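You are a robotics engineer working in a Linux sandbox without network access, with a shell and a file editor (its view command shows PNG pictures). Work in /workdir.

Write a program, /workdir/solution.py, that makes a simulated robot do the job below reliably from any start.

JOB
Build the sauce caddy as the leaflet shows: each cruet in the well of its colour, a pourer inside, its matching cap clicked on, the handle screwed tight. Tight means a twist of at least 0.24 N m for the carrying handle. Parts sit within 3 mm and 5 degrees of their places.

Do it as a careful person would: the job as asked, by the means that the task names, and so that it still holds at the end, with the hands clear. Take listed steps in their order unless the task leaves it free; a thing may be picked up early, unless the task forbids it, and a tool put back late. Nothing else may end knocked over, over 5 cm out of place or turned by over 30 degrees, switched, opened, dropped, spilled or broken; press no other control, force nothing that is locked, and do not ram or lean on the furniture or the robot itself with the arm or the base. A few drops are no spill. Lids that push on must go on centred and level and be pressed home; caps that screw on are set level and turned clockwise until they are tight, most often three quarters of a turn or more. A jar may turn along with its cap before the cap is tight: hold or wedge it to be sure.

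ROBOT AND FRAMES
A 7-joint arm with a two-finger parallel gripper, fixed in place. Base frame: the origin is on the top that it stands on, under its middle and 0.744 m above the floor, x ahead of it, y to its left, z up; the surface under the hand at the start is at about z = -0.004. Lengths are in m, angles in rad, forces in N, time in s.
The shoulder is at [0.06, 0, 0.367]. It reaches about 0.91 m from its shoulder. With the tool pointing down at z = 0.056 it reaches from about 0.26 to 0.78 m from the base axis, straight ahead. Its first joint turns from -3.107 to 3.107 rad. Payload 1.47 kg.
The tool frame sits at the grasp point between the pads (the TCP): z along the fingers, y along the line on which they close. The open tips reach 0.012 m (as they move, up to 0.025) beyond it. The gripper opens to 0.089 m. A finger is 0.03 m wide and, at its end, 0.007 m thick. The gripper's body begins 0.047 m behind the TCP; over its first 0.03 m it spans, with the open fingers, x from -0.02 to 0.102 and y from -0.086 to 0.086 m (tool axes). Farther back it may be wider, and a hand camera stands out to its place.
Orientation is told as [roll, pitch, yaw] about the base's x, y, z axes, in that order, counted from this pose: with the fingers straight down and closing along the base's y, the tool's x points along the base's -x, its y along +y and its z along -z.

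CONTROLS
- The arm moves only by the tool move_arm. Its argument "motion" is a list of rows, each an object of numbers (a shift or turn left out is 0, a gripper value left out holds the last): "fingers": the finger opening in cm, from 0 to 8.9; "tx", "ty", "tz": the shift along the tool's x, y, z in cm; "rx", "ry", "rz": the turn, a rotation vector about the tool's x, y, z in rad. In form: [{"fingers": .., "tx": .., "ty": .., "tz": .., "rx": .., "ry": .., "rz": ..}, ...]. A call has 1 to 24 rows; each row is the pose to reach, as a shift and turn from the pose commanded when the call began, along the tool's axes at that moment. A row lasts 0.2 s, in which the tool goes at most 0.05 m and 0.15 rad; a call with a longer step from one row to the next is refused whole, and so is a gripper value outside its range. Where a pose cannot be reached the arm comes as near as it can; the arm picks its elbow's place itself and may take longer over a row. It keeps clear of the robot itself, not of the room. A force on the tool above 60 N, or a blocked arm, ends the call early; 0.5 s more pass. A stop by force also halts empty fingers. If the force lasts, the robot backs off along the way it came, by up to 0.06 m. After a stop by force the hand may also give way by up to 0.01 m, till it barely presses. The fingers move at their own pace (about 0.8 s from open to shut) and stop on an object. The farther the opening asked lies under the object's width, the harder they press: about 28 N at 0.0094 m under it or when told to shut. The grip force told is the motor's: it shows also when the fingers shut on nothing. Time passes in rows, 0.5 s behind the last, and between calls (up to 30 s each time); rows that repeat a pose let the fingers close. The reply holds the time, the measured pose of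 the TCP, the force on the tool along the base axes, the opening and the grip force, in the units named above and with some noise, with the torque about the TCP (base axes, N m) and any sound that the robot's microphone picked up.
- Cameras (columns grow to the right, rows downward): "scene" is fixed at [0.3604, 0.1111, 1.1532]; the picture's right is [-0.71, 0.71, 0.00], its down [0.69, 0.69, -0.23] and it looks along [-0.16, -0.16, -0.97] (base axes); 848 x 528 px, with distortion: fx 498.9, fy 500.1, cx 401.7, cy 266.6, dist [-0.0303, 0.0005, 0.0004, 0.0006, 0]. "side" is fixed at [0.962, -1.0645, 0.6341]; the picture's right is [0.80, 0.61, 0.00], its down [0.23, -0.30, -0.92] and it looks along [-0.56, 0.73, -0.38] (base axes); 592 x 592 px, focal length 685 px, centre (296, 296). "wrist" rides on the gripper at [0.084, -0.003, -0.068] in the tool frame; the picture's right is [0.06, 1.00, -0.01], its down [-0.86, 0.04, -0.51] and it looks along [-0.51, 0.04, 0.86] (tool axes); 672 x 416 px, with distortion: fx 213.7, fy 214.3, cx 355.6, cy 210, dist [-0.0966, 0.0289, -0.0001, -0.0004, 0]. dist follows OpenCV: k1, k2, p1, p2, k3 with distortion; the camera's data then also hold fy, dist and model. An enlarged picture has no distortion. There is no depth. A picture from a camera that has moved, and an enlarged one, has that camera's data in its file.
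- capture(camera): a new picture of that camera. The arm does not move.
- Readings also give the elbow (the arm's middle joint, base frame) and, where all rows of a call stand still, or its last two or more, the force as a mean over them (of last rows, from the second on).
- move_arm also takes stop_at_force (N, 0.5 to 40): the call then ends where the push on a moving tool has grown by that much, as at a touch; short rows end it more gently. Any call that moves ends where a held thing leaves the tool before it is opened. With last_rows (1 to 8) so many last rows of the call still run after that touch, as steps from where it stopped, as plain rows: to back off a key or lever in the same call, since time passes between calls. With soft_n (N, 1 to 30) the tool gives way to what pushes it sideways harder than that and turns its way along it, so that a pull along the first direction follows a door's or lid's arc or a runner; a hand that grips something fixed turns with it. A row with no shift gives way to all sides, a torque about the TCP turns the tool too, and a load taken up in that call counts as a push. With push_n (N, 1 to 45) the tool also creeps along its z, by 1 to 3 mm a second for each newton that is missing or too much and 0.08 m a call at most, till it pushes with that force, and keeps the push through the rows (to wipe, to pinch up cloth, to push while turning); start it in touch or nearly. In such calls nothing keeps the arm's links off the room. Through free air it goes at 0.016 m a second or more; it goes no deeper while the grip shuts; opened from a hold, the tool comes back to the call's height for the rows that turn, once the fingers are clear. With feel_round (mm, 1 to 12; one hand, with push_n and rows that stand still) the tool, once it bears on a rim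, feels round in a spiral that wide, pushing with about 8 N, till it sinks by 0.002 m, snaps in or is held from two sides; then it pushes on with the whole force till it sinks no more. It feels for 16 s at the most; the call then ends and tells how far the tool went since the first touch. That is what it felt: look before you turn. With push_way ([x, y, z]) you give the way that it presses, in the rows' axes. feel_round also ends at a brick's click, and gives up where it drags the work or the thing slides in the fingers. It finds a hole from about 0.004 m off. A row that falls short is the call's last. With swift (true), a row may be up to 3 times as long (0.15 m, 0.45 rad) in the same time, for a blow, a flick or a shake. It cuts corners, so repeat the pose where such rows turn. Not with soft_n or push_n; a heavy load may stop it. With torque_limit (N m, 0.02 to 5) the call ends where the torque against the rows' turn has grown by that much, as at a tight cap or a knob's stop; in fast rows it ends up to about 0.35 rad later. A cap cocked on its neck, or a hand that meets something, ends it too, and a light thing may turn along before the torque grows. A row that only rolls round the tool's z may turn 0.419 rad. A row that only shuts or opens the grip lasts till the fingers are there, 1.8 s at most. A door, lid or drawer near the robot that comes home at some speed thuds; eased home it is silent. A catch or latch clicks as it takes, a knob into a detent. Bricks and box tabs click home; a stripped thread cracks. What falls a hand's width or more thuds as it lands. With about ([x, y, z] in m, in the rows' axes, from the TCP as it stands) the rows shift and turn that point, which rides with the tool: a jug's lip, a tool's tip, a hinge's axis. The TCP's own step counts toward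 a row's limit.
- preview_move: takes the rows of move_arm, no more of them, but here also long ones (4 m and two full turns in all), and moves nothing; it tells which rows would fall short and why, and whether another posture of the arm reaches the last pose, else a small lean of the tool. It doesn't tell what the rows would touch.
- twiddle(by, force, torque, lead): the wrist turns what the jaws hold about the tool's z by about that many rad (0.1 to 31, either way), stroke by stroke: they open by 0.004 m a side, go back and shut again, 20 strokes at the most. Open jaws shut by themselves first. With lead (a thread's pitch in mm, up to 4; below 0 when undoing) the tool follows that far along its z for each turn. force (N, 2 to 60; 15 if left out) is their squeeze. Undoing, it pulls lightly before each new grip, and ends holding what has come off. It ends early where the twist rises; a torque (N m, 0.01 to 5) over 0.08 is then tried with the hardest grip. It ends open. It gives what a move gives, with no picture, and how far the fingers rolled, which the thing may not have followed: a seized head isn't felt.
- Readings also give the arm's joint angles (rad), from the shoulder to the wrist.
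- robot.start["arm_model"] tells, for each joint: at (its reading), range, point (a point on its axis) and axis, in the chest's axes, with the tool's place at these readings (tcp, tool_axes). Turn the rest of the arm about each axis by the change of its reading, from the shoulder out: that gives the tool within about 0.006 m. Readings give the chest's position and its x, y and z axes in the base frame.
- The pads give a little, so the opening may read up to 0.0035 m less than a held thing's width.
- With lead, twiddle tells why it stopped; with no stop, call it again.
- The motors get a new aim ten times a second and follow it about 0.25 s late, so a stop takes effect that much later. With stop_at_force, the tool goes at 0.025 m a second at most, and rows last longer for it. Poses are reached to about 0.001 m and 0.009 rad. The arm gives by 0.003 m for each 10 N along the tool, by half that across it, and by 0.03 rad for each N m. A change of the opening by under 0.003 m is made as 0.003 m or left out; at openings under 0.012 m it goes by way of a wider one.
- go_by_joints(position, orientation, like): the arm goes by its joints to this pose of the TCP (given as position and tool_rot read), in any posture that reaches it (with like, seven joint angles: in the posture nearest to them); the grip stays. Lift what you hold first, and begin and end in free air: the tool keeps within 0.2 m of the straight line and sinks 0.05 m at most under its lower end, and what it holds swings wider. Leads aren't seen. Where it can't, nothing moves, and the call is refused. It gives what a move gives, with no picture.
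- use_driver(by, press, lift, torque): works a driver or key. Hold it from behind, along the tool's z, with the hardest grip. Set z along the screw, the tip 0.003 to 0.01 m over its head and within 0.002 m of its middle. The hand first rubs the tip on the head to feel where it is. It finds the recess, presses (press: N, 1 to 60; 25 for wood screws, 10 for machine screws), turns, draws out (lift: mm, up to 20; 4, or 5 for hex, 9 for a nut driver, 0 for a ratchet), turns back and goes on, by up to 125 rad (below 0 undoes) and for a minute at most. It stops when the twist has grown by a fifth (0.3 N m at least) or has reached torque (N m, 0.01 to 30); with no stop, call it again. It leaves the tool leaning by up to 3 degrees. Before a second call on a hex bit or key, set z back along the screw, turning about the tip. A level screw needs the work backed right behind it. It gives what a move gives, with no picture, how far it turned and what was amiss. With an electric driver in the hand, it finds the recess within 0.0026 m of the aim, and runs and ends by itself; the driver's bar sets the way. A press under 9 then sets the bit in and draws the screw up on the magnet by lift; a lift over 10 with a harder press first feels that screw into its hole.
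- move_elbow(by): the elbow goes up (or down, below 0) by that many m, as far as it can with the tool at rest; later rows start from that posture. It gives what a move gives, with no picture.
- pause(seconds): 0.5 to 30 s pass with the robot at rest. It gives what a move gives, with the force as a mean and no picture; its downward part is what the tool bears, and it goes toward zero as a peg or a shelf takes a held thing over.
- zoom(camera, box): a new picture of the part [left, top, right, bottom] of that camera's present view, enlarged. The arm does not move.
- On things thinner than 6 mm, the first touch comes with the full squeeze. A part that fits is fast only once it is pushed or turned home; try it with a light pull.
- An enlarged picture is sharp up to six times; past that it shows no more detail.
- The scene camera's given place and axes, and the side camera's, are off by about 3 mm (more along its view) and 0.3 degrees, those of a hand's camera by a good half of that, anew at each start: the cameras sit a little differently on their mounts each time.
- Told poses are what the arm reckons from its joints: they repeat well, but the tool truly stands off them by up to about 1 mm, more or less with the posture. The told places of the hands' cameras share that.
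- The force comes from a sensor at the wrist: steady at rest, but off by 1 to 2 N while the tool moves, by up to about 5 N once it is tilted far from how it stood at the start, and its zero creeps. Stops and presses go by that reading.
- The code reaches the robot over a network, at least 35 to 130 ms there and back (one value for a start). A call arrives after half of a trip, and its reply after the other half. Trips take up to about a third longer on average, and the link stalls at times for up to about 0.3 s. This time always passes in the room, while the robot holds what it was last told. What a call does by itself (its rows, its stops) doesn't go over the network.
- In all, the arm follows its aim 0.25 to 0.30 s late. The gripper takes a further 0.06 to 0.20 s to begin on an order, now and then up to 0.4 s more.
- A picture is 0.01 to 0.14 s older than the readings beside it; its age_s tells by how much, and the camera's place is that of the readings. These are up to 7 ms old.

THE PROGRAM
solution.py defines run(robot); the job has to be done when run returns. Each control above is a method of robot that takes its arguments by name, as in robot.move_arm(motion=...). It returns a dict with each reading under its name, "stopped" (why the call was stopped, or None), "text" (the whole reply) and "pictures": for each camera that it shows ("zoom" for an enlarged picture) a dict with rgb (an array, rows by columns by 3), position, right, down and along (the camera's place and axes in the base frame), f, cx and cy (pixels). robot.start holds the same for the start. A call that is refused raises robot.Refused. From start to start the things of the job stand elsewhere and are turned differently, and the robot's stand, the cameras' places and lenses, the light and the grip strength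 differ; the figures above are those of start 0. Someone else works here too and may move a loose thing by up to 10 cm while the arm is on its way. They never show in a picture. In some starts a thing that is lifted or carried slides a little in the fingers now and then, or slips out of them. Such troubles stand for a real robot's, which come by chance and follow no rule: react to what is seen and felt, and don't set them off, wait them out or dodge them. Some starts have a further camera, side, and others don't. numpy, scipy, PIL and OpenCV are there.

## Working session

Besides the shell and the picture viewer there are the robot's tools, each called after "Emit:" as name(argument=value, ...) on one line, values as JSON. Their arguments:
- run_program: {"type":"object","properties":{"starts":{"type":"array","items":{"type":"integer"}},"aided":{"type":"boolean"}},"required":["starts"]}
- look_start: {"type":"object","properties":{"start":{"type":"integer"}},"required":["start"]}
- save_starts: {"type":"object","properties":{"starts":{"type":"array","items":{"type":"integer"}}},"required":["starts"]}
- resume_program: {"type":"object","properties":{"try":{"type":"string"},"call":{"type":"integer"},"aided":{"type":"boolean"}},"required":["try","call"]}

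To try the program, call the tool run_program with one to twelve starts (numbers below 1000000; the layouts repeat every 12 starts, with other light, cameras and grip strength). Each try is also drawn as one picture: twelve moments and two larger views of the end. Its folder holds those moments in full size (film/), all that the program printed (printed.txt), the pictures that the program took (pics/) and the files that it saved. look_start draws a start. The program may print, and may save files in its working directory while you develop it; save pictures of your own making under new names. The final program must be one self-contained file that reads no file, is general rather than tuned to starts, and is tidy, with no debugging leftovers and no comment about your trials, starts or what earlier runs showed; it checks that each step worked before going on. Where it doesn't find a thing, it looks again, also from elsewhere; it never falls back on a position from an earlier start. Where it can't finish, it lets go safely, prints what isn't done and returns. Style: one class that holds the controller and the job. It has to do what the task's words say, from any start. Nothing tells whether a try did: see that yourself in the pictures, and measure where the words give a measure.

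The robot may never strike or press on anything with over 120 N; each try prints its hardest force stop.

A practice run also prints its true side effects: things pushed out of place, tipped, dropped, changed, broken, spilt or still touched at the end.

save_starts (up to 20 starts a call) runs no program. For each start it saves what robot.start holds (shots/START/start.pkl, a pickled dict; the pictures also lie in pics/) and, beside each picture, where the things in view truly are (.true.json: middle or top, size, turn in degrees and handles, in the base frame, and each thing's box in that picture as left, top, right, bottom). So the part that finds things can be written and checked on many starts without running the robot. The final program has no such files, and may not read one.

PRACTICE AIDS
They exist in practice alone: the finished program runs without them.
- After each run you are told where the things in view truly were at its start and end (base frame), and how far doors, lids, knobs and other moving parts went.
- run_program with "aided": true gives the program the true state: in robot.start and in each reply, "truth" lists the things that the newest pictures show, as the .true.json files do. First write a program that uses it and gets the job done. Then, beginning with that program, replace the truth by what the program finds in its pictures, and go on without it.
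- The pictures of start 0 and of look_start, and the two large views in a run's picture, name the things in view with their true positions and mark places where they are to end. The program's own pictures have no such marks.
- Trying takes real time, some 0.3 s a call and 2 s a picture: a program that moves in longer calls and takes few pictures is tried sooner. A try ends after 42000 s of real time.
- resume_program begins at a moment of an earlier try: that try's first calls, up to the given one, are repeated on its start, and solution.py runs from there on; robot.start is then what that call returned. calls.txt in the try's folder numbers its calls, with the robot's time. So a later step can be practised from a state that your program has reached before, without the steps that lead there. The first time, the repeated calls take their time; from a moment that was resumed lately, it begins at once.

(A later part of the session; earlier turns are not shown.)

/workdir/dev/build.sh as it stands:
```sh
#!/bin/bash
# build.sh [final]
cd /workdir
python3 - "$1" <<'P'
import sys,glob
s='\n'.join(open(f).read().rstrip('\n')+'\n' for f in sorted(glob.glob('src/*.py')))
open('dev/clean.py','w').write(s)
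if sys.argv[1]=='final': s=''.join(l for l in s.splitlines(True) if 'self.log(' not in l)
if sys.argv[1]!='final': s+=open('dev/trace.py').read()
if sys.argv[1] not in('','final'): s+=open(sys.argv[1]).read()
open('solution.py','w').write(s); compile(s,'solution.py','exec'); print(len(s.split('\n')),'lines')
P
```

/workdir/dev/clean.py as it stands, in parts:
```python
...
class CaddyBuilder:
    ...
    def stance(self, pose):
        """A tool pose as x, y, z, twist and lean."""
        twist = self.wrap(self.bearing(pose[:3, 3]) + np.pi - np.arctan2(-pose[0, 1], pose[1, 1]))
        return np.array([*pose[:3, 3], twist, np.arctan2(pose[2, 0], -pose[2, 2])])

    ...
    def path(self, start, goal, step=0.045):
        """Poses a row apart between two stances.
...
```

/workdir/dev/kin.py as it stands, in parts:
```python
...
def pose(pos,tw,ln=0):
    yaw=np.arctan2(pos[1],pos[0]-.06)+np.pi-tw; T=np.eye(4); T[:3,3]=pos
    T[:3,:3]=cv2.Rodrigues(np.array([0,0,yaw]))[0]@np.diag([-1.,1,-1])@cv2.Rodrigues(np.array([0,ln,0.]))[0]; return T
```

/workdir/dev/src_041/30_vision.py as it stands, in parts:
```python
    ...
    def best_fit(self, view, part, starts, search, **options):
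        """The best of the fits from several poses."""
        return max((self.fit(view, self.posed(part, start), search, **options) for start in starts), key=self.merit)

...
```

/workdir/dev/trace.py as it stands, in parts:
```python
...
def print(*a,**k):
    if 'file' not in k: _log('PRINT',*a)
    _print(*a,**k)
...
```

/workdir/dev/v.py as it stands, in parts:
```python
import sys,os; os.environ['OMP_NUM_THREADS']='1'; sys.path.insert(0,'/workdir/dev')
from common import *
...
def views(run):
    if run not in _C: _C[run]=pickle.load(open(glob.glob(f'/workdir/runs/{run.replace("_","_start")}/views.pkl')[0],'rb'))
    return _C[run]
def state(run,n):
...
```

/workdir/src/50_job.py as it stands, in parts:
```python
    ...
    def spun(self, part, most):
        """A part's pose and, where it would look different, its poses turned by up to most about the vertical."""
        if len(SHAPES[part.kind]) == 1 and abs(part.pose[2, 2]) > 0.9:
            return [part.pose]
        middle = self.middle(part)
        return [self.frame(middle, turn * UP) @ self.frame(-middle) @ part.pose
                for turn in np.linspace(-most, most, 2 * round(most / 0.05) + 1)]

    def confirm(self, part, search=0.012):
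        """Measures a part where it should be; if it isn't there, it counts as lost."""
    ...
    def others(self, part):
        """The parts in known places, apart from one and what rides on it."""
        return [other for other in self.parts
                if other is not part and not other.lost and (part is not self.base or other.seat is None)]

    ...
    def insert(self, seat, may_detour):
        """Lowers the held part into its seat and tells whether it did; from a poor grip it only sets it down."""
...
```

```bash
cd /workdir && grep -n -B22 -A22 "did not go in" runs/046_start604809/log.txt | cut -c1-190 | head -70; grep -n -A8 "def merit" src/30_vision.py
cat > /tmp/hb.py <<'P'
import sys; sys.path.insert(0,'/workdir/dev')
from v import *
import re,glob
# all confirm(base) views while handle held
for f in sorted(glob.glob('/workdir/runs/04[5-7]_start*/log.txt')):
    run=f.split('/')[-2].replace('_start','_')
    try: V=views(run)
    except Exception as e: continue
    for n,d in enumerate(V):
        if any(k=='handle' and h for k,c,P,h,s in d['parts']) and any(x[0]=='base' for x in d['fits']):
            b,v=state(run,n)
            for p in b.parts: p.lost=False
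            old=[x for x in d['fits'] if x[0]=='base'][0][1]
            b.base.pose=old.copy(); b.base.pose[2,3]=b.table
            out=[]
            for most in (0.05,0.45):
                s=b.best_fit(v,b.base,b.spun(b.base,most),0.012,others=b.others(b.base),rise=0.001,tilt=0)
                out.append('%.2f sh %.2f d %s yaw %.3f'%(s.score,s.shown,np.round((s.pose-old)[:2,3]*1e3,1),cv2.Rodrigues(s.pose[:3,:3]@old[:3,:3].T)[0].ravel()[2]))
            print(run,n,'lean %.2f'%b.stance(b.tool)[4],' | '.join(out),flush=True)
    _C=sys.modules['v']._C; _C.clear()
P
python3 /tmp/hb.py
```

```text
461- 493.0 #315  < pick True
462- 493.0 #315  > insert P[0.0, 0.0, 0.064, 0.0, 3.142] True
463- 493.0 #316   POSE P[0.313, 0.111, 0.152, -1.395, 1.081] cost 4.516 4.516
464- 493.0 #317   . m5  P[0.137, 0.321, 0.221, 1.038, -0.443] g34.7 F [0.9, 0.8, -0.6] Mz 0.01 q 1.1 -0.1 0.1 2.4 0.4 1.1 0.6 ;  
465- 495.2 #318   . m12  P[0.18, 0.27, 0.221, 0.453, -0.005] g34.7 F [0.4, 0.5, -0.9] Mz 0.01 q 1.1 -0.4 0.0 2.8 0.0 0.8 0.4 ;  
466- 498.2 #319   . m6  P[0.241, 0.227, 0.223, -0.231, -0.002] g34.7 F [0.6, 0.4, -0.7] Mz 0.01 q 1.1 -0.5 -0.2 2.8 -0.1 0.8 -0.1 ;  
467- 500.2 #320   . m4  P[0.274, 0.178, 0.221, -0.709, 0.0] g34.7 F [0.7, 0.5, -0.5] Mz 0.02 q 1.0 -0.5 -0.4 2.8 -0.3 0.8 -0.5 ;  
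468- 501.6 #321   . go_by_joints  P[0.274, 0.178, 0.22, -0.707, 0.0] g34.7 F [0.4, 0.2, -0.8] Mz 0.00 q 0.8 -0.5 -0.2 2.9 -0.1 0.8 -0.6 ;  
469- 502.6 #322   . m21  P[0.314, 0.111, 0.222, -1.399, 1.082] g34.7 F [0.5, 1.1, -0.7] Mz 0.08 q 1.2 -0.8 -1.6 2.7 0.2 1.0 -2.1 ;  
470- 507.4 #323   . go_by_joints  P[0.314, 0.111, 0.223, -1.398, 1.08] g34.7 F [0.7, 1.3, -0.6] Mz 0.12 q 1.2 -0.6 -1.5 2.7 0.4 1.0 -2.3 ;  
471- 508.5 #324   . m1  P[0.313, 0.11, 0.216, -1.399, 1.08] g34.7 F [0.6, 1.2, -0.7] Mz 0.09 q 1.2 -0.6 -1.6 2.7 0.4 1.0 -2.3 ;  
472- 509.3 #325   confirm view82 base 0.30 shown 0.26 d [-6.3, -0.2, 0.7] yaw 0.107
473- 509.3 #326   GRIP view83 handle 0.7833 [-0.9752, 3.2235, 0.9813] -0.0428
474- 509.3 #327   . m1  P[0.314, 0.112, 0.208, -1.396, 1.044] g34.7 F [0.6, 1.0, -0.6] Mz 0.09 q 1.2 -0.6 -1.5 2.7 0.4 1.0 -2.3 ;  
475- 512.2 #328   . m2 {'stop_at_force': 6} P[0.313, 0.112, 0.171, -1.386, 1.038] g34.7 F [0.4, 1.2, -0.7] Mz 0.08 q 1.4 -0.6 -1.8 2.7 0.4 0.9 -2.4 ;  
476- 514.3 #329   . m9 {'stop_at_force': 5} P[0.313, 0.111, 0.17, -1.388, 1.037] g34.7 F [0.7, 1.1, 0.9] Mz 0.08 q 1.5 -0.6 -1.8 2.7 0.4 0.9 -2.4 ; STOP stopped in row 2: the force
477- 515.3 #329   SHORT handle [-0.9002, -0.7781, 17.3681]
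478- 515.3 #330   . m9 {'stop_at_force': 8} P[0.313, 0.111, 0.17, -1.389, 1.037] g34.7 F [0.7, 1.3, 0.6] Mz 0.07 q 1.5 -0.6 -1.8 2.7 0.4 0.9 -2.4 ; STOP stopped in row 3: the force
479- 516.4 #330   SHORT handle [-0.5002, -0.9781, 17.2681]
480- 516.4 #330   > feel_in P[0.314, 0.112, 0.153, -1.394, 1.038] False
481- 516.4 #331    . m3 {'push_n': 10, 'feel_round': 4, 'push_way': [-0.8608816879335182, -0.0015264132745104741, 0.508802898422613]} P[0.314, 0.112, 0.168, -1.385, 1.042] g34.7 F [-2.0, -0.
482- 533.6 #331   FELT handle [0.8998, 0.1219, 15.4681]
483: 533.6 #331  PRINT Trying again: the handle did not go in.
484- 533.6 #331  > back_off
485- 533.6 #332   . m4  P[0.314, 0.113, 0.236, -1.39, 1.033] g34.7 F [0.4, 1.2, -1.0] Mz 0.06 q 1.1 -0.6 -1.4 2.7 0.4 1.0 -2.2 ;  
486- 535.0 #333  GRIP view84 handle 0.7761 [-0.189, -0.2158, 1.7773] 0.0038
487- 535.0 #333  > insert P[0.0, 0.0, 0.064, 0.0, 3.142] True
488- 535.0 #334   POSE P[0.303, 0.133, 0.151, 1.394, 1.042] cost 4.3772 4.3772
489- 535.0 #335   . m24  P[0.317, 0.12, 0.232, -0.694, 0.004] g34.7 F [0.7, 0.5, -0.7] Mz 0.00 q 0.5 -0.5 -0.1 2.8 -0.1 0.8 -0.6 ;  
490- 540.9 #336   . m9  P[0.311, 0.124, 0.228, -0.035, 0.002] g34.7 F [0.9, 0.6, -0.9] Mz 0.00 q 0.4 -0.5 0.0 2.8 0.0 0.8 -0.1 ;  
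491- 543.4 #337   . m24  P[0.303, 0.134, 0.22, 1.399, 0.33] g34.7 F [0.8, 0.7, -0.7] Mz -0.04 q 0.1 -0.6 0.7 2.9 0.1 0.8 1.5 ;  
492- 548.8 #338   . m10  P[0.303, 0.134, 0.221, 1.394, 1.042] g34.7 F [0.6, 0.7, -0.6] Mz -0.07 q -0.2 -0.6 1.5 2.7 -0.5 1.0 2.3 ;  
493- 551.4 #339   . go_by_joints  P[0.303, 0.134, 0.221, 1.392, 1.04] g34.7 F [0.3, 0.7, -0.5] Mz -0.04 q -0.1 -0.2 1.3 2.7 -0.7 1.2 2.5 ;  
494- 552.5 #340   . go_by_joints  P[0.304, 0.134, 0.221, 1.39, 1.04] g34.7 F [0.4, 0.5, -0.6] Mz -0.03 q 0.2 -0.1 0.9 2.7 -0.8 1.3 2.6 ;  
495- 553.7 #341   . go_by_joints  P[0.303, 0.134, 0.221, 1.389, 1.04] g34.7 F [0.5, 0.4, -0.7] Mz -0.02 q 0.6 -0.1 0.6 2.7 -0.9 1.3 2.7 ;  
496- 555.0 #342   . go_by_joints  P[0.303, 0.134, 0.221, 1.389, 1.04] g34.7 F [0.4, 0.6, -0.4] Mz -0.03 q 1.0 -0.1 0.2 2.7 -0.9 1.3 2.7 ;  
497- 556.2 #343   . m1  P[0.303, 0.133, 0.214, 1.389, 1.04] g34.7 F [0.3, 0.7, -0.2] Mz -0.03 q 1.0 -0.0 0.2 2.7 -0.9 1.3 2.7 ;  
498- 557.0 #344   confirm view85 base 0.31 shown 0.30 d [4.5, 2.4, -0.1] yaw 0.092
499- 557.0 #345   GRIP view86 handle 0.7569 [0.2619, -0.0417, 0.5689] 0.0008
500- 557.0 #346   . m1  P[0.303, 0.133, 0.207, 1.388, 1.047] g34.7 F [0.4, 0.7, -0.6] Mz -0.05 q 1.0 -0.0 0.2 2.7 -0.9 1.3 2.7 ;  
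501- 559.9 #347   . m2 {'stop_at_force': 6} P[0.304, 0.133, 0.17, 1.387, 1.04] g34.7 F [0.4, 0.7, -0.6] Mz -0.02 q 1.0 0.1 0.2 2.7 -1.0 1.2 2.8 ;  
502- 562.0 #348   . m9 {'stop_at_force': 5} P[0.304, 0.132, 0.169, 1.389, 1.039] g34.7 F [0.1, 0.6, 0.7] Mz -0.05 q 1.0 0.1 0.2 2.7 -1.0 1.2 2.8 ; STOP stopped in row 2: the force
503- 563.0 #348   SHORT handle [0.168, -0.0209, 17.9049]
504- 563.0 #349   . m9 {'stop_at_force': 8} P[0.304, 0.133, 0.168, 1.39, 1.042] g34.7 F [-0.2, 0.6, 0.8] Mz -0.05 q 1.0 0.1 0.2 2.7 -1.0 1.2 2.8 ; STOP stopped in row 3: the force
505- 564.2 #349   SHORT handle [0.268, 0.3791, 17.8049]
396:    def merit(fit):
397-        return fit.score * fit.shown ** 0.5
398-
399-    def fit_propped(self, seed, others):
400-        """Fits a resting part anew with one side raised, as when it has fallen onto something."""
401-        middle, view = self.middle(seed), seed.match.view
402-        ways = np.arctan2(*seed.pose[1::-1, 1]) + np.linspace(0, 2 * np.pi, 16 if seed.kind == "guard" else 2, False)
403-        poses = [self.frame(middle, (angle * np.cos(way), angle * np.sin(way), 0)) @ self.frame(-middle) @ seed.pose
404-                 for way in ways for angle in np.arange(0.1, 0.6, 0.08)]
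046_604800 74 lean 1.18 0.50 sh 0.16 d [-2.1 -2.1] yaw 0.006 | 0.50 sh 0.16 d [-2.1 -2.1] yaw 0.006
046_604801 98 lean 1.08 0.49 sh 0.28 d [-1.3 -1. ] yaw 0.008 | 0.49 sh 0.28 d [-1.3 -1. ] yaw 0.008
046_604804 74 lean 1.04 0.52 sh 0.36 d [0.1 0.3] yaw -0.003 | 0.52 sh 0.36 d [0.1 0.3] yaw -0.003
046_604809 82 lean 1.08 0.44 sh 0.24 d [0.2 0.8] yaw -0.002 | 0.44 sh 0.24 d [0.2 0.8] yaw -0.002
046_604809 85 lean 1.04 0.46 sh 0.30 d [ 0.9 -1. ] yaw 0.009 | 0.46 sh 0.30 d [ 0.9 -1. ] yaw 0.009
046_733334 74 lean 1.18 0.44 sh 0.23 d [-0.6  0.2] yaw -0.002 | 0.44 sh 0.23 d [-0.6  0.2] yaw -0.002
046_733335 82 lean 1.18 0.57 sh 0.20 d [0.8 1.1] yaw -0.014 | 0.57 sh 0.20 d [0.8 1.1] yaw -0.014
046_733336 74 lean 1.18 0.55 sh 0.21 d [ 0.8 -0.1] yaw 0.000 | 0.55 sh 0.21 d [ 0.8 -0.1] yaw 0.000
046_733337 102 lean 1.08 0.55 sh 0.21 d [0.4 0.8] yaw -0.003 | 0.55 sh 0.21 d [0.4 0.8] yaw -0.003
046_733338 92 lean 1.19 0.50 sh 0.20 d [ 0.7 -0.4] yaw -0.002 | 0.50 sh 0.20 d [ 0.7 -0.4] yaw -0.002
```

```bash
cd /workdir && for f in runs/0[3-4][0-9]_start*/log.txt; do r=$(basename $(dirname $f)); s=$(grep -E "SHORT handle|FELT handle|handle did not go in" $f | sed -E 's/^ *[0-9.]+ #[0-9]+ +//; s/handle //; s/PRINT Trying again: the did not go in./XX/; s/([0-9]\.[0-9])[0-9]+/\1/g' | tr '\n' ' '); [ -n "$s" ] && echo "$r $s"; done | cut -c1-260 | tail -50
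```

```text
030_start31401 SHORT [-0.4, -0.7, 15.8] SHORT [-2.3, 0.3, 7.6] 
030_start31405 SHORT [0.3, -0.7, 6.7] 
030_start31407 SHORT [0.3, 0.1, 17.1] SHORT [0.2, -0.1, 17.1] FELT [1.4, 0.5, 6.5] 
030_start31408 SHORT [-0.7, -0.5, 8.5] 
030_start31409 SHORT [0.1, 0.3, 6.7] 
030_start31410 SHORT [-1.0, -1.0, 6.7] 
030_start31411 SHORT [-0.4, -0.1, 6.4] 
030_start31412 SHORT [-1.5, -0.0, 6.1] 
030_start31413 SHORT [-0.8, -0.2, 8.1] 
030_start7208 SHORT [0.4, -0.8, 6.6] 
033_start271831 SHORT [0.2, -0.3, 15.1] SHORT [-0.2, 0.1, 6.9] 
034_start271831 SHORT [-0.7, -0.0, 7.3] 
036_start88210 SHORT [0.7, 0.7, 7.6] 
046_start604800 SHORT [0.3, 0.4, 7.6] 
046_start604801 SHORT [0.0, -0.1, 7.6] 
046_start604804 SHORT [-0.3, -0.0, 16.7] SHORT [-0.5, -0.0, 16.8] FELT [0.3, 0.8, 7.5] 
046_start604809 SHORT [-0.9, -0.7, 17.3] SHORT [-0.5, -0.9, 17.2] FELT [0.8, 0.1, 15.4] XX SHORT [0.1, -0.0, 17.9] SHORT [0.2, 0.3, 17.8] FELT [0.2, -0.8, 6.5] 
046_start733334 SHORT [-0.0, -0.0, 5.8] 
046_start733335 SHORT [-1.5, 0.4, 7.2] 
046_start733336 SHORT [-1.1, 0.2, 9.0] 
046_start733337 SHORT [-0.1, -0.2, 7.0] 
046_start733338 SHORT [-0.2, 0.1, 6.9] 
```

```bash
cd /workdir && dev/build.sh final && awk 'length>120' solution.py | wc -l; grep -c "self.log" solution.py; grep -nE "open\(|pickle|truth|imread|imwrite" solution.py; python3 -m pyflakes solution.py 2>&1 | head; cp solution.py dev/final_048.py; rm -rf dev/src_048; cp -r src dev/src_048; ls runs | grep -c "8123[45]"; df -h /workdir | tail -1
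```

```text
1689 lines
0
0
python3.13: No module named pyflakes
0
/dev/vda        252G   15G   67G  18% /
```

Emit:
run_program(starts=[812342,812343,812344,812345,812346,812347,812348,812349,812350,812351])

```text
start 812342: the program ran to its end; ended at 781 s after 529 calls; force stops 0; side effects: none; picture: runs/048_start812342/film.png
truly, at the start (base frame, m): round caddy base middle [0.311, -0.114, 0.036], turned -99.0 degrees; steel sleeve middle [0.435, -0.227, 0.012], turned -29.0 degrees; five-ring guard middle [0.472, -0.394, 0.007], turned -62.0 degrees; white cruet middle [0.328, 0.039, 0.037], turned -116.0 degrees; pourer middle [0.135, -0.48, 0.013], turned -58.0 degrees; black cruet middle [0.399, 0.235, 0.037], turned 7.0 degrees; pourer middle [0.349, 0.101, 0.013], turned -21.0 degrees; yellow cruet middle [0.425, 0.03, 0.037], turned 143.0 degrees; pourer middle [0.236, -0.453, 0.013], turned 144.0 degrees; red cruet middle [0.417, 0.094, 0.037], turned -34.0 degrees; pourer middle [0.195, -0.26, 0.013], turned -170.0 degrees; green cruet middle [0.227, 0.01, 0.037], turned -36.0 degrees; pourer middle [0.25, 0.196, 0.013], turned 74.0 degrees; carrying handle middle [0.25, -0.396, 0.015], turned -30.0 degrees; white cruet cap middle [0.008, -0.341, 0.015], turned -89.0 degrees; black cruet cap middle [0.111, -0.247, 0.015], turned 134.0 degrees
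truly, at the end (base frame, m): round caddy base middle [0.311, -0.114, 0.036], turned -99.0 degrees; steel sleeve middle [0.312, -0.115, 0.03], turned 21.0 degrees; five-ring guard middle [0.308, -0.111, 0.05], turned 45.0 degrees; white cruet middle [0.369, -0.123, 0.054], turned -68.0 degrees; pourer middle [0.135, -0.48, 0.013], turned -58.0 degrees; black cruet middle [0.337, -0.063, 0.054], turned -50.0 degrees; pourer middle [0.349, 0.101, 0.013], turned -21.0 degrees; yellow cruet middle [0.271, -0.074, 0.054], turned -72.0 degrees; pourer middle [0.236, -0.453, 0.013], turned 144.0 degrees; red cruet middle [0.261, -0.141, 0.054], turned 175.0 degrees; pourer middle [0.195, -0.26, 0.013], turned -170.0 degrees; green cruet middle [0.321, -0.171, 0.054], turned -72.0 degrees; pourer middle [0.25, 0.196, 0.013], turned 74.0 degrees; carrying handle middle [0.311, -0.114, 0.107], turned 75.0 degrees; white cruet cap middle [0.008, -0.341, 0.015], turned -89.0 degrees; black cruet cap middle [0.111, -0.247, 0.015], turned 134.0 degrees
Trying again: the cruet is not where it was.
Trying again: the cruet slipped out of the fingers.
Trying again: the fingers missed the handle.
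Trying again: the fingers missed the handle.
Trying again: the fingers missed the handle.
Trying again: the fingers missed the handle.
Trying again: the fingers missed the handle.
Trying again: the fingers missed the handle.
Trying again: the fingers missed the handle.
Trying again: the fingers missed the handle.
Trying again: the fingers missed the handle.
Trying again: the fingers missed the handle.
Trying again: the fingers missed the handle.
Trying again: the fingers missed the handle.
Trying again: the fingers missed the handle.
Trying again: the fingers missed the handle.
Trying again: the fingers missed the handle.
Trying again: the fingers missed the handle.
Stopped: the handle could not be put in. Not done: the handle, green pourer, red pourer, yellow pourer, black pourer, white pourer, green cap, red cap, yellow cap, black cap, white cap

start 812343: the program ran to its end; ended at 615 s after 402 calls; force stops 0; side effects: none; picture: runs/048_start812343/film.png
truly, at the start (base frame, m): round caddy base middle [0.279, -0.288, 0.039], turned -84.0 degrees; steel sleeve middle [0.37, -0.455, 0.013], turned 180.0 degrees; five-ring guard middle [0.325, -0.575, 0.008], turned -18.0 degrees; white cruet middle [0.277, 0.015, 0.04], turned -112.0 degrees; pourer middle [0.097, -0.485, 0.015], turned -22.0 degrees; black cruet middle [0.223, -0.105, 0.04], turned -93.0 degrees; pourer middle [0.149, -0.682, 0.015], turned 55.0 degrees; yellow cruet middle [0.397, -0.189, 0.04], turned -25.0 degrees; pourer middle [0.144, -0.377, 0.015], turned -78.0 degrees; red cruet middle [0.153, -0.166, 0.04], turned 153.0 degrees; pourer middle [0.299, -0.069, 0.015], turned -109.0 degrees; green cruet middle [0.443, -0.07, 0.04], turned 15.0 degrees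; pourer middle [0.116, -0.255, 0.015], turned 156.0 degrees; carrying handle middle [0.405, -0.358, 0.016], turned -114.0 degrees; white cruet cap middle [0.297, 0.123, 0.017], turned 179.0 degrees; black cruet cap middle [0.141, -0.564, 0.017], turned 141.0 degrees
truly, at the end (base frame, m): round caddy base middle [0.28, -0.288, 0.039], turned -84.0 degrees; steel sleeve middle [0.28, -0.288, 0.033], turned -80.0 degrees; five-ring guard middle [0.281, -0.282, 0.055], turned -12.0 degrees; white cruet middle [0.342, -0.282, 0.059], turned -135.0 degrees; pourer middle [0.097, -0.485, 0.015], turned -22.0 degrees; black cruet middle [0.293, -0.227, 0.059], turned -10.0 degrees; pourer middle [0.149, -0.682, 0.015], turned 55.0 degrees; yellow cruet middle [0.226, -0.257, 0.059], turned 75.0 degrees; pourer middle [0.144, -0.377, 0.015], turned -78.0 degrees; red cruet middle [0.234, -0.33, 0.059], turned 73.0 degrees; pourer middle [0.299, -0.069, 0.015], turned -109.0 degrees; green cruet middle [0.305, -0.345, 0.059], turned -166.0 degrees; pourer middle [0.116, -0.255, 0.015], turned 156.0 degrees; carrying handle middle [0.28, -0.288, 0.116], turned -144.0 degrees; white cruet cap middle [0.297, 0.123, 0.017], turned 179.0 degrees; black cruet cap middle [0.141, -0.564, 0.017], turned 141.0 degrees
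Trying again: the fingers missed the handle.
Trying again: the fingers missed the handle.
Trying again: the fingers missed the handle.
Trying again: the fingers missed the handle.
Trying again: the hand did not get where it was sent.
Trying again: the fingers missed the handle.
Trying again: the fingers missed the handle.
Trying again: the fingers missed the handle.
Trying again: the fingers missed the handle.
Trying again: the fingers missed the handle.
Trying again: the hand did not get where it was sent.
Trying again: the hand did not get where it was sent.
Trying again: the fingers missed the handle.
Trying again: the hand did not get where it was sent.
Trying again: the fingers missed the handle.
Stopped: the handle could not be put in. Not done: the handle, green pourer, red pourer, yellow pourer, black pourer, white pourer, green cap, red cap, yellow cap, black cap, white cap

start 812344: the program ran to its end; ended at 532 s after 380 calls; force stops 0; side effects: none; picture: runs/048_start812344/film.png
truly, at the start (base frame, m): round caddy base middle [0.302, -0.292, 0.03], turned -99.0 degrees; steel sleeve middle [0.089, -0.513, 0.005], turned -5.0 degrees; five-ring guard middle [0.397, -0.591, 0.0], turned 6.0 degrees; white cruet middle [0.251, -0.433, 0.031], turned 65.0 degrees; pourer middle [0.207, -0.558, 0.006], turned -147.0 degrees; black cruet middle [0.275, -0.018, 0.031], turned 98.0 degrees; pourer middle [0.155, -0.204, 0.006], turned 141.0 degrees; yellow cruet middle [0.339, 0.081, 0.031], turned -119.0 degrees; pourer middle [0.413, 0.066, 0.006], turned -86.0 degrees; red cruet middle [0.349, -0.131, 0.031], turned 174.0 degrees; pourer middle [0.371, -0.475, 0.006], turned -15.0 degrees; green cruet middle [0.184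, -0.056, 0.031], turned -116.0 degrees; pourer middle [0.144, -0.452, 0.006], turned 26.0 degrees; carrying handle middle [-0.028, -0.569, 0.008], turned 156.0 degrees; white cruet cap middle [0.107, -0.366, 0.008], turned -113.0 degrees; black cruet cap middle [0.423, -0.064, 0.008], turned -51.0 degrees
truly, at the end (base frame, m): round caddy base middle [0.302, -0.292, 0.03], turned -99.0 degrees; steel sleeve middle [0.302, -0.291, 0.023], turned 26.0 degrees; five-ring guard middle [0.306, -0.287, 0.045], turned -27.0 degrees; white cruet middle [0.362, -0.302, 0.049], turned 86.0 degrees; pourer middle [0.207, -0.558, 0.006], turned -147.0 degrees; black cruet middle [0.33, -0.238, 0.049], turned 148.0 degrees; pourer middle [0.155, -0.204, 0.006], turned 141.0 degrees; yellow cruet middle [0.26, -0.249, 0.049], turned -102.0 degrees; pourer middle [0.413, 0.066, 0.006], turned -86.0 degrees; red cruet middle [0.249, -0.32, 0.049], turned 1.0 degrees; pourer middle [0.371, -0.475, 0.006], turned -15.0 degrees; green cruet middle [0.312, -0.352, 0.049], turned -145.0 degrees; pourer middle [0.144, -0.452, 0.006], turned 26.0 degrees; carrying handle middle [0.302, -0.292, 0.106], turned -144.0 degrees; white cruet cap middle [0.107, -0.366, 0.008], turned -113.0 degrees; black cruet cap middle [0.423, -0.064, 0.008], turned -51.0 degrees
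Trying again: the fingers missed the handle.
Trying again: the fingers missed the handle.
Trying again: the fingers missed the handle.
Trying again: the fingers missed the handle.
Trying again: the fingers missed the handle.
Trying again: the fingers missed the handle.
Trying again: the fingers missed the handle.
Trying again: the fingers missed the handle.
Trying again: the fingers missed the handle.
Trying again: the fingers missed the handle.
Trying again: the fingers missed the handle.
Trying again: the fingers missed the handle.
Trying again: the fingers missed the handle.
Trying again: the fingers missed the handle.
Trying again: the fingers missed the handle.
Trying again: the fingers missed the handle.
Stopped: the handle could not be put in. Not done: the handle, green pourer, red pourer, yellow pourer, black pourer, white pourer, green cap, red cap, yellow cap, black cap, white cap

start 812345: the program ran to its end; ended at 644 s after 417 calls; force stops 0; side effects: none; picture: runs/048_start812345/film.png
truly, at the start (base frame, m): round caddy base middle [0.29, -0.291, 0.027], turned -87.0 degrees; steel sleeve middle [0.153, -0.375, 0.004], turned 67.0 degrees; five-ring guard middle [0.321, -0.539, -0.001], turned -124.0 degrees; white cruet middle [0.155, -0.292, 0.028], turned -148.0 degrees; pourer middle [0.186, -0.508, 0.005], turned -75.0 degrees; black cruet middle [0.363, 0.145, 0.028], turned 145.0 degrees; pourer middle [0.375, 0.006, 0.005], turned 158.0 degrees; yellow cruet middle [0.426, -0.031, 0.028], turned -126.0 degrees; pourer middle [0.526, 0.124, 0.005], turned -167.0 degrees; red cruet middle [0.378, -0.147, 0.028], turned -89.0 degrees; pourer middle [0.044, -0.472, 0.005], turned 178.0 degrees; green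 cruet middle [0.516, -0.015, 0.028], turned 5.0 degrees; pourer middle [0.124, -0.514, 0.005], turned -95.0 degrees; carrying handle middle [0.248, -0.417, 0.006], turned 178.0 degrees; white cruet cap middle [0.054, -0.163, 0.007], turned 28.0 degrees; black cruet cap middle [0.427, -0.31, 0.007], turned 23.0 degrees
truly, at the end (base frame, m): round caddy base middle [0.291, -0.291, 0.027], turned -87.0 degrees; steel sleeve middle [0.291, -0.291, 0.021], turned 110.0 degrees; five-ring guard middle [0.293, -0.296, 0.041], turned -159.0 degrees; white cruet middle [0.346, -0.288, 0.045], turned 94.0 degrees; pourer middle [0.186, -0.508, 0.005], turned -75.0 degrees; black cruet middle [0.305, -0.238, 0.045], turned 93.0 degrees; pourer middle [0.375, 0.006, 0.005], turned 158.0 degrees; yellow cruet middle [0.245, -0.261, 0.045], turned 56.0 degrees; red cruet middle [0.247, -0.326, 0.045], turned 38.0 degrees; pourer middle [0.044, -0.472, 0.005], turned 178.0 degrees; green cruet middle [0.311, -0.343, 0.045], turned -167.0 degrees; pourer middle [0.124, -0.514, 0.005], turned -95.0 degrees; carrying handle middle [0.291, -0.291, 0.096], turned -169.0 degrees; white cruet cap middle [0.054, -0.163, 0.007], turned 28.0 degrees; black cruet cap middle [0.427, -0.31, 0.007], turned 23.0 degrees; yellow cruet cap middle [0.286, -0.076, 0.007], turned -32.0 degrees
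Trying again: the fingers missed the handle.
Trying again: the fingers missed the handle.
Trying again: the fingers missed the handle.
Trying again: the fingers missed the handle.
Trying again: the fingers missed the handle.
Trying again: the fingers missed the handle.
Trying again: the fingers missed the handle.
Trying again: the fingers missed the handle.
Trying again: the fingers missed the handle.
Trying again: the fingers missed the handle.
Trying again: the fingers missed the handle.
Trying again: the fingers missed the handle.
Trying again: the fingers missed the handle.
Trying again: the fingers missed the handle.
Trying again: the fingers missed the handle.
Stopped: the handle could not be put in. Not done: the handle, green pourer, red pourer, yellow pourer, black pourer, white pourer, green cap, red cap, yellow cap, black cap, white cap

start 812346: the program ran to its end; ended at 597 s after 407 calls; force stops 0; side effects: none; picture: runs/048_start812346/film.png
truly, at the start (base frame, m): round caddy base middle [0.305, -0.252, 0.03], turned -104.0 degrees; steel sleeve middle [0.39, -0.388, 0.006], turned -179.0 degrees; five-ring guard middle [0.391, -0.528, 0.001], turned 27.0 degrees; white cruet middle [0.32, -0.074, 0.032], turned -45.0 degrees; pourer middle [0.138, -0.23, 0.007], turned -56.0 degrees; black cruet middle [0.404, 0.182, 0.032], turned 98.0 degrees; pourer middle [0.459, -0.279, 0.007], turned -100.0 degrees; yellow cruet middle [0.321, -0.005, 0.032], turned 96.0 degrees; pourer middle [0.234, 0.126, 0.007], turned 84.0 degrees; red cruet middle [0.426, -0.192, 0.032], turned -161.0 degrees; pourer middle [0.086, -0.466, 0.007], turned 122.0 degrees; green cruet middle [0.391, 0.009, 0.032], turned -80.0 degrees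; pourer middle [0.328, -0.389, 0.007], turned 110.0 degrees; carrying handle middle [0.039, -0.583, 0.009], turned 105.0 degrees; white cruet cap middle [0.454, -0.021, 0.009], turned 98.0 degrees; black cruet cap middle [0.433, -0.406, 0.009], turned -65.0 degrees
truly, at the end (base frame, m): round caddy base middle [0.305, -0.252, 0.03], turned -104.0 degrees; steel sleeve middle [0.305, -0.251, 0.024], turned -80.0 degrees; five-ring guard middle [0.302, -0.247, 0.046], turned 40.0 degrees; white cruet middle [0.364, -0.266, 0.05], turned -113.0 degrees; pourer middle [0.138, -0.23, 0.007], turned -56.0 degrees; black cruet middle [0.336, -0.201, 0.05], turned 43.0 degrees; pourer middle [0.459, -0.279, 0.007], turned -100.0 degrees; yellow cruet middle [0.268, -0.206, 0.05], turned -50.0 degrees; pourer middle [0.234, 0.126, 0.007], turned 84.0 degrees; red cruet middle [0.251, -0.274, 0.05], turned -169.0 degrees; pourer middle [0.086, -0.466, 0.007], turned 122.0 degrees; green cruet middle [0.311, -0.311, 0.05], turned -167.0 degrees; pourer middle [0.328, -0.389, 0.007], turned 110.0 degrees; carrying handle middle [0.305, -0.252, 0.105], turned -130.0 degrees; white cruet cap middle [0.454, -0.021, 0.009], turned 98.0 degrees; black cruet cap middle [0.433, -0.406, 0.009], turned -65.0 degrees
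Trying again: the fingers missed the handle.
Trying again: the fingers missed the handle.
Trying again: the fingers missed the handle.
Trying again: the fingers missed the handle.
Trying again: the hand did not get where it was sent.
Trying again: the hand did not get where it was sent.
Trying again: the fingers missed the handle.
Trying again: the fingers missed the handle.
Trying again: the fingers missed the handle.
Trying again: the fingers missed the handle.
Trying again: the fingers missed the handle.
Trying again: the fingers missed the handle.
Trying again: the fingers missed the handle.
Trying again: the fingers missed the handle.
Trying again: the hand did not get where it was sent.
Stopped: the handle could not be put in. Not done: the handle, green pourer, red pourer, yellow pourer, black pourer, white pourer, green cap, red cap, yellow cap, black cap, white cap

start 812347: the program ran to its end; ended at 631 s after 393 calls; force stops 0; side effects: none; picture: runs/048_start812347/film.png
truly, at the start (base frame, m): round caddy base middle [0.296, -0.285, 0.034], turned -104.0 degrees; steel sleeve middle [0.419, -0.133, 0.01], turned 139.0 degrees; five-ring guard middle [0.39, -0.565, 0.005], turned -89.0 degrees; white cruet middle [0.423, -0.351, 0.035], turned 112.0 degrees; pourer middle [0.21, -0.488, 0.011], turned -75.0 degrees; black cruet middle [0.102, -0.235, 0.035], turned -6.0 degrees; pourer middle [0.168, -0.305, 0.011], turned -140.0 degrees; yellow cruet middle [0.367, 0.143, 0.035], turned -112.0 degrees; pourer middle [0.252, -0.165, 0.011], turned -12.0 degrees; red cruet middle [0.4, 0.017, 0.035], turned -118.0 degrees; pourer middle [0.277, -0.111, 0.011], turned -25.0 degrees; green cruet middle [0.203, -0.037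, 0.035], turned -51.0 degrees; pourer middle [0.13, -0.484, 0.011], turned -57.0 degrees; carrying handle middle [0.052, -0.433, 0.013], turned 172.0 degrees; white cruet cap middle [0.134, -0.587, 0.013], turned 4.0 degrees; black cruet cap middle [0.255, -0.529, 0.013], turned 105.0 degrees
truly, at the end (base frame, m): round caddy base middle [0.296, -0.285, 0.034], turned -104.0 degrees; steel sleeve middle [0.295, -0.285, 0.028], turned -116.0 degrees; five-ring guard middle [0.301, -0.287, 0.049], turned -107.0 degrees; white cruet middle [0.352, -0.301, 0.053], turned 127.0 degrees; pourer middle [0.21, -0.488, 0.011], turned -75.0 degrees; black cruet middle [0.328, -0.236, 0.053], turned -96.0 degrees; pourer middle [0.168, -0.305, 0.011], turned -140.0 degrees; yellow cruet middle [0.259, -0.239, 0.053], turned 45.0 degrees; pourer middle [0.252, -0.165, 0.011], turned -12.0 degrees; red cruet middle [0.241, -0.306, 0.053], turned 137.0 degrees; pourer middle [0.277, -0.111, 0.011], turned -25.0 degrees; green cruet middle [0.298, -0.344, 0.053], turned -118.0 degrees; pourer middle [0.13, -0.484, 0.011], turned -57.0 degrees; carrying handle middle [0.296, -0.285, 0.107], turned -130.0 degrees; white cruet cap middle [0.134, -0.587, 0.013], turned 4.0 degrees; black cruet cap middle [0.255, -0.529, 0.013], turned 105.0 degrees
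Trying again: the fingers missed the handle.
Trying again: the fingers missed the handle.
Trying again: the fingers missed the handle.
Trying again: the fingers missed the handle.
Trying again: the fingers missed the handle.
Trying again: the fingers missed the handle.
Trying again: the fingers missed the handle.
Trying again: the fingers missed the handle.
Trying again: the fingers missed the handle.
Trying again: the fingers missed the handle.
Trying again: the fingers missed the handle.
Trying again: the fingers missed the handle.
Trying again: the fingers missed the handle.
Trying again: the fingers missed the handle.
Trying again: the fingers missed the handle.
Trying again: the fingers missed the handle.
Stopped: the handle could not be put in. Not done: the handle, green pourer, red pourer, yellow pourer, black pourer, white pourer, green cap, red cap, yellow cap, black cap, white cap

start 812348: the program ran to its end; ended at 701 s after 456 calls; force stops 0; side effects: none; picture: runs/048_start812348/film.png
truly, at the start (base frame, m): round caddy base middle [0.261, -0.309, 0.025], turned 111.0 degrees; steel sleeve middle [0.502, -0.052, 0.002], turned 81.0 degrees; five-ring guard middle [0.376, -0.554, -0.002], turned -99.0 degrees; white cruet middle [0.404, -0.115, 0.026], turned -167.0 degrees; pourer middle [0.045, -0.588, 0.004], turned 43.0 degrees; black cruet middle [0.347, -0.117, 0.026], turned 119.0 degrees; pourer middle [0.234, -0.599, 0.004], turned -43.0 degrees; yellow cruet middle [0.242, -0.064, 0.026], turned -107.0 degrees; pourer middle [0.27, 0.015, 0.004], turned 81.0 degrees; red cruet middle [0.082, -0.2, 0.026], turned 26.0 degrees; pourer middle [0.376, 0.033, 0.004], turned 33.0 degrees; green cruet middle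 [0.342, -0.03, 0.026], turned -49.0 degrees; pourer middle [0.096, -0.262, 0.004], turned -128.0 degrees; carrying handle middle [0.017, -0.485, 0.005], turned -42.0 degrees; white cruet cap middle [0.076, -0.383, 0.006], turned -147.0 degrees; black cruet cap middle [0.116, -0.641, 0.006], turned -7.0 degrees
truly, at the end (base frame, m): round caddy base middle [0.261, -0.309, 0.025], turned 111.0 degrees; steel sleeve middle [0.261, -0.308, 0.019], turned -97.0 degrees; five-ring guard middle [0.258, -0.305, 0.039], turned 39.0 degrees; white cruet middle [0.21, -0.328, 0.043], turned 78.0 degrees; pourer middle [0.045, -0.588, 0.004], turned 43.0 degrees; black cruet middle [0.264, -0.364, 0.043], turned 3.0 degrees; pourer middle [0.234, -0.599, 0.004], turned -43.0 degrees; yellow cruet middle [0.314, -0.324, 0.043], turned -156.0 degrees; pourer middle [0.27, 0.015, 0.004], turned 81.0 degrees; red cruet middle [0.292, -0.263, 0.043], turned 139.0 degrees; pourer middle [0.376, 0.033, 0.004], turned 33.0 degrees; green cruet middle [0.227, -0.266, 0.043], turned -93.0 degrees; pourer middle [0.096, -0.262, 0.004], turned -128.0 degrees; carrying handle middle [0.261, -0.309, 0.093], turned -156.0 degrees; white cruet cap middle [0.076, -0.383, 0.006], turned -147.0 degrees; black cruet cap middle [0.116, -0.641, 0.006], turned -7.0 degrees
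Trying again: the sleeve is not where it was.
Trying again: the guard slipped out of the fingers.
Trying again: the fingers missed the handle.
Trying again: the fingers missed the handle.
Trying again: the fingers missed the handle.
Trying again: the fingers missed the handle.
Trying again: the fingers missed the handle.
Trying again: the fingers missed the handle.
Trying again: the fingers missed the handle.
Trying again: the fingers missed the handle.
Trying again: the fingers missed the handle.
Trying again: the fingers missed the handle.
Trying again: the fingers missed the handle.
Trying again: the fingers missed the handle.
Trying again: the fingers missed the handle.
Trying again: the fingers missed the handle.
Trying again: the fingers missed the handle.
Trying again: the fingers missed the handle.
Stopped: the handle could not be put in. Not done: the handle, green pourer, red pourer, yellow pourer, black pourer, white pourer, green cap, red cap, yellow cap, black cap, white cap

start 812349: the program ran to its end; ended at 734 s after 487 calls; force stops 0; side effects: none; picture: runs/048_start812349/film.png
truly, at the start (base frame, m): round caddy base middle [0.31, 0.123, 0.038], turned -32.0 degrees; steel sleeve middle [0.158, 0.064, 0.012], turned 101.0 degrees; five-ring guard middle [0.534, -0.042, 0.007], turned -32.0 degrees; white cruet middle [0.27, 0.349, 0.039], turned -29.0 degrees; pourer middle [0.497, -0.255, 0.014], turned 154.0 degrees; black cruet middle [0.178, 0.16, 0.039], turned 105.0 degrees; pourer middle [-0.044, 0.376, 0.014], turned -70.0 degrees; yellow cruet middle [0.17, 0.38, 0.039], turned -46.0 degrees; pourer middle [0.4, -0.171, 0.014], turned -14.0 degrees; red cruet middle [0.214, -0.171, 0.039], turned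 69.0 degrees; pourer middle [0.161, 0.433, 0.014], turned 152.0 degrees; green cruet middle [0.157, 0.266, 0.039], turned -118.0 degrees; pourer middle [0.437, 0.204, 0.014], turned -41.0 degrees; carrying handle middle [0.23, -0.055, 0.016], turned -31.0 degrees; white cruet cap middle [0.493, -0.172, 0.016], turned -72.0 degrees; black cruet cap middle [0.211, 0.232, 0.016], turned -75.0 degrees
truly, at the end (base frame, m): round caddy base middle [0.31, 0.123, 0.038], turned -32.0 degrees; steel sleeve middle [0.31, 0.124, 0.031], turned 29.0 degrees; five-ring guard middle [0.314, 0.129, 0.054], turned -32.0 degrees; white cruet middle [0.344, 0.175, 0.058], turned 123.0 degrees; pourer middle [0.497, -0.255, 0.014], turned 154.0 degrees; black cruet middle [0.271, 0.171, 0.058], turned -166.0 degrees; pourer middle [-0.044, 0.376, 0.014], turned -70.0 degrees; yellow cruet middle [0.253, 0.1, 0.058], turned 62.0 degrees; pourer middle [0.4, -0.171, 0.014], turned -14.0 degrees; red cruet middle [0.316, 0.063, 0.058], turned 148.0 degrees; pourer middle [0.161, 0.433, 0.014], turned 152.0 degrees; green cruet middle [0.37, 0.108, 0.058], turned 20.0 degrees; pourer middle [0.437, 0.204, 0.014], turned -41.0 degrees; carrying handle middle [0.31, 0.123, 0.115], turned 114.0 degrees; white cruet cap middle [0.493, -0.172, 0.016], turned -72.0 degrees; black cruet cap middle [0.211, 0.232, 0.016], turned -75.0 degrees
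Trying again: the sleeve is not where it was.
Trying again: the hand did not get where it was sent.
Trying again: the fingers missed the handle.
Trying again: the hand did not get where it was sent.
Trying again: the fingers missed the handle.
Trying again: the fingers missed the handle.
Trying again: the fingers missed the handle.
Trying again: the fingers missed the handle.
Trying again: the fingers missed the handle.
Trying again: the fingers missed the handle.
Trying again: the fingers missed the handle.
Trying again: the fingers missed the handle.
Trying again: the fingers missed the handle.
Trying again: the fingers missed the handle.
Trying again: the fingers missed the handle.
Trying again: the fingers missed the handle.
Trying again: the fingers missed the handle.
Stopped: the handle could not be put in. Not done: the handle, green pourer, red pourer, yellow pourer, black pourer, white pourer, green cap, red cap, yellow cap, black cap, white cap

start 812350: the program ran to its end; ended at 849 s after 535 calls; force stops 0; side effects: none; picture: runs/048_start812350/film.png
truly, at the start (base frame, m): round caddy base middle [0.33, -0.128, 0.031], turned -9.0 degrees; steel sleeve middle [0.174, -0.241, 0.008], turned -11.0 degrees; five-ring guard middle [0.368, -0.403, 0.004], turned -99.0 degrees; white cruet middle [0.439, 0.134, 0.032], turned -22.0 degrees; pourer middle [0.175, -0.415, 0.01], turned 64.0 degrees; black cruet middle [0.33, 0.005, 0.032], turned -115.0 degrees; pourer middle [0.252, -0.006, 0.01], turned -55.0 degrees; yellow cruet middle [0.164, 0.113, 0.032], turned -11.0 degrees; pourer middle [0.283, -0.271, 0.01], turned 163.0 degrees; red cruet middle [0.403, 0.28, 0.032], turned -15.0 degrees; pourer middle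 [0.229, -0.433, 0.01], turned 14.0 degrees; green cruet middle [0.304, 0.069, 0.032], turned -84.0 degrees; pourer middle [0.146, -0.164, 0.01], turned -103.0 degrees; carrying handle middle [0.196, -0.32, 0.011], turned 41.0 degrees; white cruet cap middle [0.405, -0.021, 0.012], turned 91.0 degrees; black cruet cap middle [0.107, -0.349, 0.012], turned -118.0 degrees
truly, at the end (base frame, m): round caddy base middle [0.33, -0.128, 0.031], turned -9.0 degrees; steel sleeve middle [0.329, -0.128, 0.025], turned 27.0 degrees; five-ring guard middle [0.332, -0.132, 0.045], turned -153.0 degrees; white cruet middle [0.339, -0.074, 0.049], turned -108.0 degrees; pourer middle [0.175, -0.415, 0.01], turned 64.0 degrees; black cruet middle [0.281, -0.103, 0.049], turned -175.0 degrees; pourer middle [0.252, -0.006, 0.01], turned -55.0 degrees; yellow cruet middle [0.291, -0.166, 0.049], turned 175.0 degrees; pourer middle [0.283, -0.271, 0.01], turned 163.0 degrees; red cruet middle [0.355, -0.177, 0.049], turned -25.0 degrees; pourer middle [0.229, -0.433, 0.01], turned 14.0 degrees; green cruet middle [0.384, -0.119, 0.049], turned -39.0 degrees; pourer middle [0.146, -0.164, 0.01], turned -103.0 degrees; carrying handle middle [0.33, -0.128, 0.1], turned 74.0 degrees; white cruet cap middle [0.405, -0.021, 0.012], turned 91.0 degrees; black cruet cap middle [0.107, -0.349, 0.012], turned -118.0 degrees
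Trying again: the cruet slipped out of the fingers.
Trying again: the cruet is not where it was.
Trying again: the fingers missed the handle.
Trying again: the fingers missed the handle.
Trying again: the fingers missed the handle.
Trying again: the fingers missed the handle.
Trying again: the fingers missed the handle.
Trying again: the fingers missed the handle.
Trying again: the fingers missed the handle.
Trying again: the fingers missed the handle.
Trying again: the fingers missed the handle.
Trying again: the fingers missed the handle.
Trying again: the fingers missed the handle.
Trying again: the fingers missed the handle.
Trying again: the fingers missed the handle.
Trying again: the fingers missed the handle.
Trying again: the fingers missed the handle.
Trying again: the fingers missed the handle.
Stopped: the handle could not be put in. Not done: the handle, green pourer, red pourer, yellow pourer, black pourer, white pourer, green cap, red cap, yellow cap, black cap, white cap

start 812351: the program ran to its end; ended at 568 s after 387 calls; force stops 0; side effects: none; picture: runs/048_start812351/film.png
truly, at the start (base frame, m): round caddy base middle [0.422, 0.032, 0.026], turned -60.0 degrees; steel sleeve middle [0.463, -0.155, 0.004], turned -23.0 degrees; five-ring guard middle [0.634, -0.071, -0.001], turned -43.0 degrees; white cruet middle [0.368, 0.213, 0.027], turned -11.0 degrees; pourer middle [0.404, -0.152, 0.005], turned 106.0 degrees; black cruet middle [0.095, 0.273, 0.027], turned 61.0 degrees; pourer middle [0.429, -0.285, 0.005], turned 12.0 degrees; yellow cruet middle [0.203, 0.04, 0.027], turned -118.0 degrees; pourer middle [0.626, -0.267, 0.005], turned -47.0 degrees; red cruet middle [0.258, -0.093, 0.027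], turned -46.0 degrees; pourer middle [0.227, 0.287, 0.005], turned -65.0 degrees; green cruet middle [0.274, 0.172, 0.027], turned -74.0 degrees; pourer middle [0.251, 0.226, 0.005], turned 23.0 degrees; carrying handle middle [0.372, -0.373, 0.007], turned -30.0 degrees; white cruet cap middle [0.539, -0.205, 0.007], turned -77.0 degrees; black cruet cap middle [0.31, -0.276, 0.007], turned -9.0 degrees
truly, at the end (base frame, m): round caddy base middle [0.422, 0.032, 0.026], turned -60.0 degrees; steel sleeve middle [0.422, 0.032, 0.021], turned -6.0 degrees; five-ring guard middle [0.42, 0.028, 0.04], turned 155.0 degrees; white cruet middle [0.469, 0.058, 0.044], turned -166.0 degrees; pourer middle [0.404, -0.152, 0.005], turned 106.0 degrees; black cruet middle [0.411, 0.085, 0.044], turned 78.0 degrees; pourer middle [0.429, -0.285, 0.005], turned 12.0 degrees; yellow cruet middle [0.369, 0.038, 0.044], turned 20.0 degrees; pourer middle [0.626, -0.267, 0.005], turned -47.0 degrees; red cruet middle [0.4, -0.018, 0.044], turned -160.0 degrees; pourer middle [0.227, 0.287, 0.005], turned -65.0 degrees; green cruet middle [0.462, -0.005, 0.044], turned 169.0 degrees; pourer middle [0.251, 0.226, 0.005], turned 23.0 degrees; carrying handle middle [0.422, 0.032, 0.094], turned 105.0 degrees; white cruet cap middle [0.539, -0.205, 0.007], turned -77.0 degrees; black cruet cap middle [0.31, -0.276, 0.007], turned -9.0 degrees
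Trying again: the fingers missed the handle.
Trying again: the fingers missed the handle.
Trying again: the fingers missed the handle.
Trying again: the fingers missed the handle.
Trying again: the fingers missed the handle.
Trying again: the fingers missed the handle.
Trying again: the fingers missed the handle.
Trying again: the fingers missed the handle.
Trying again: the fingers missed the handle.
Trying again: the fingers missed the handle.
Trying again: the fingers missed the handle.
Trying again: the fingers missed the handle.
Trying again: the fingers missed the handle.
Trying again: the fingers missed the handle.
Trying again: the fingers missed the handle.
Trying again: the fingers missed the handle.
Stopped: the handle could not be put in. Not done: the handle, green pourer, red pourer, yellow pourer, black pourer, white pourer, green cap, red cap, yellow cap, black cap, white cap
```

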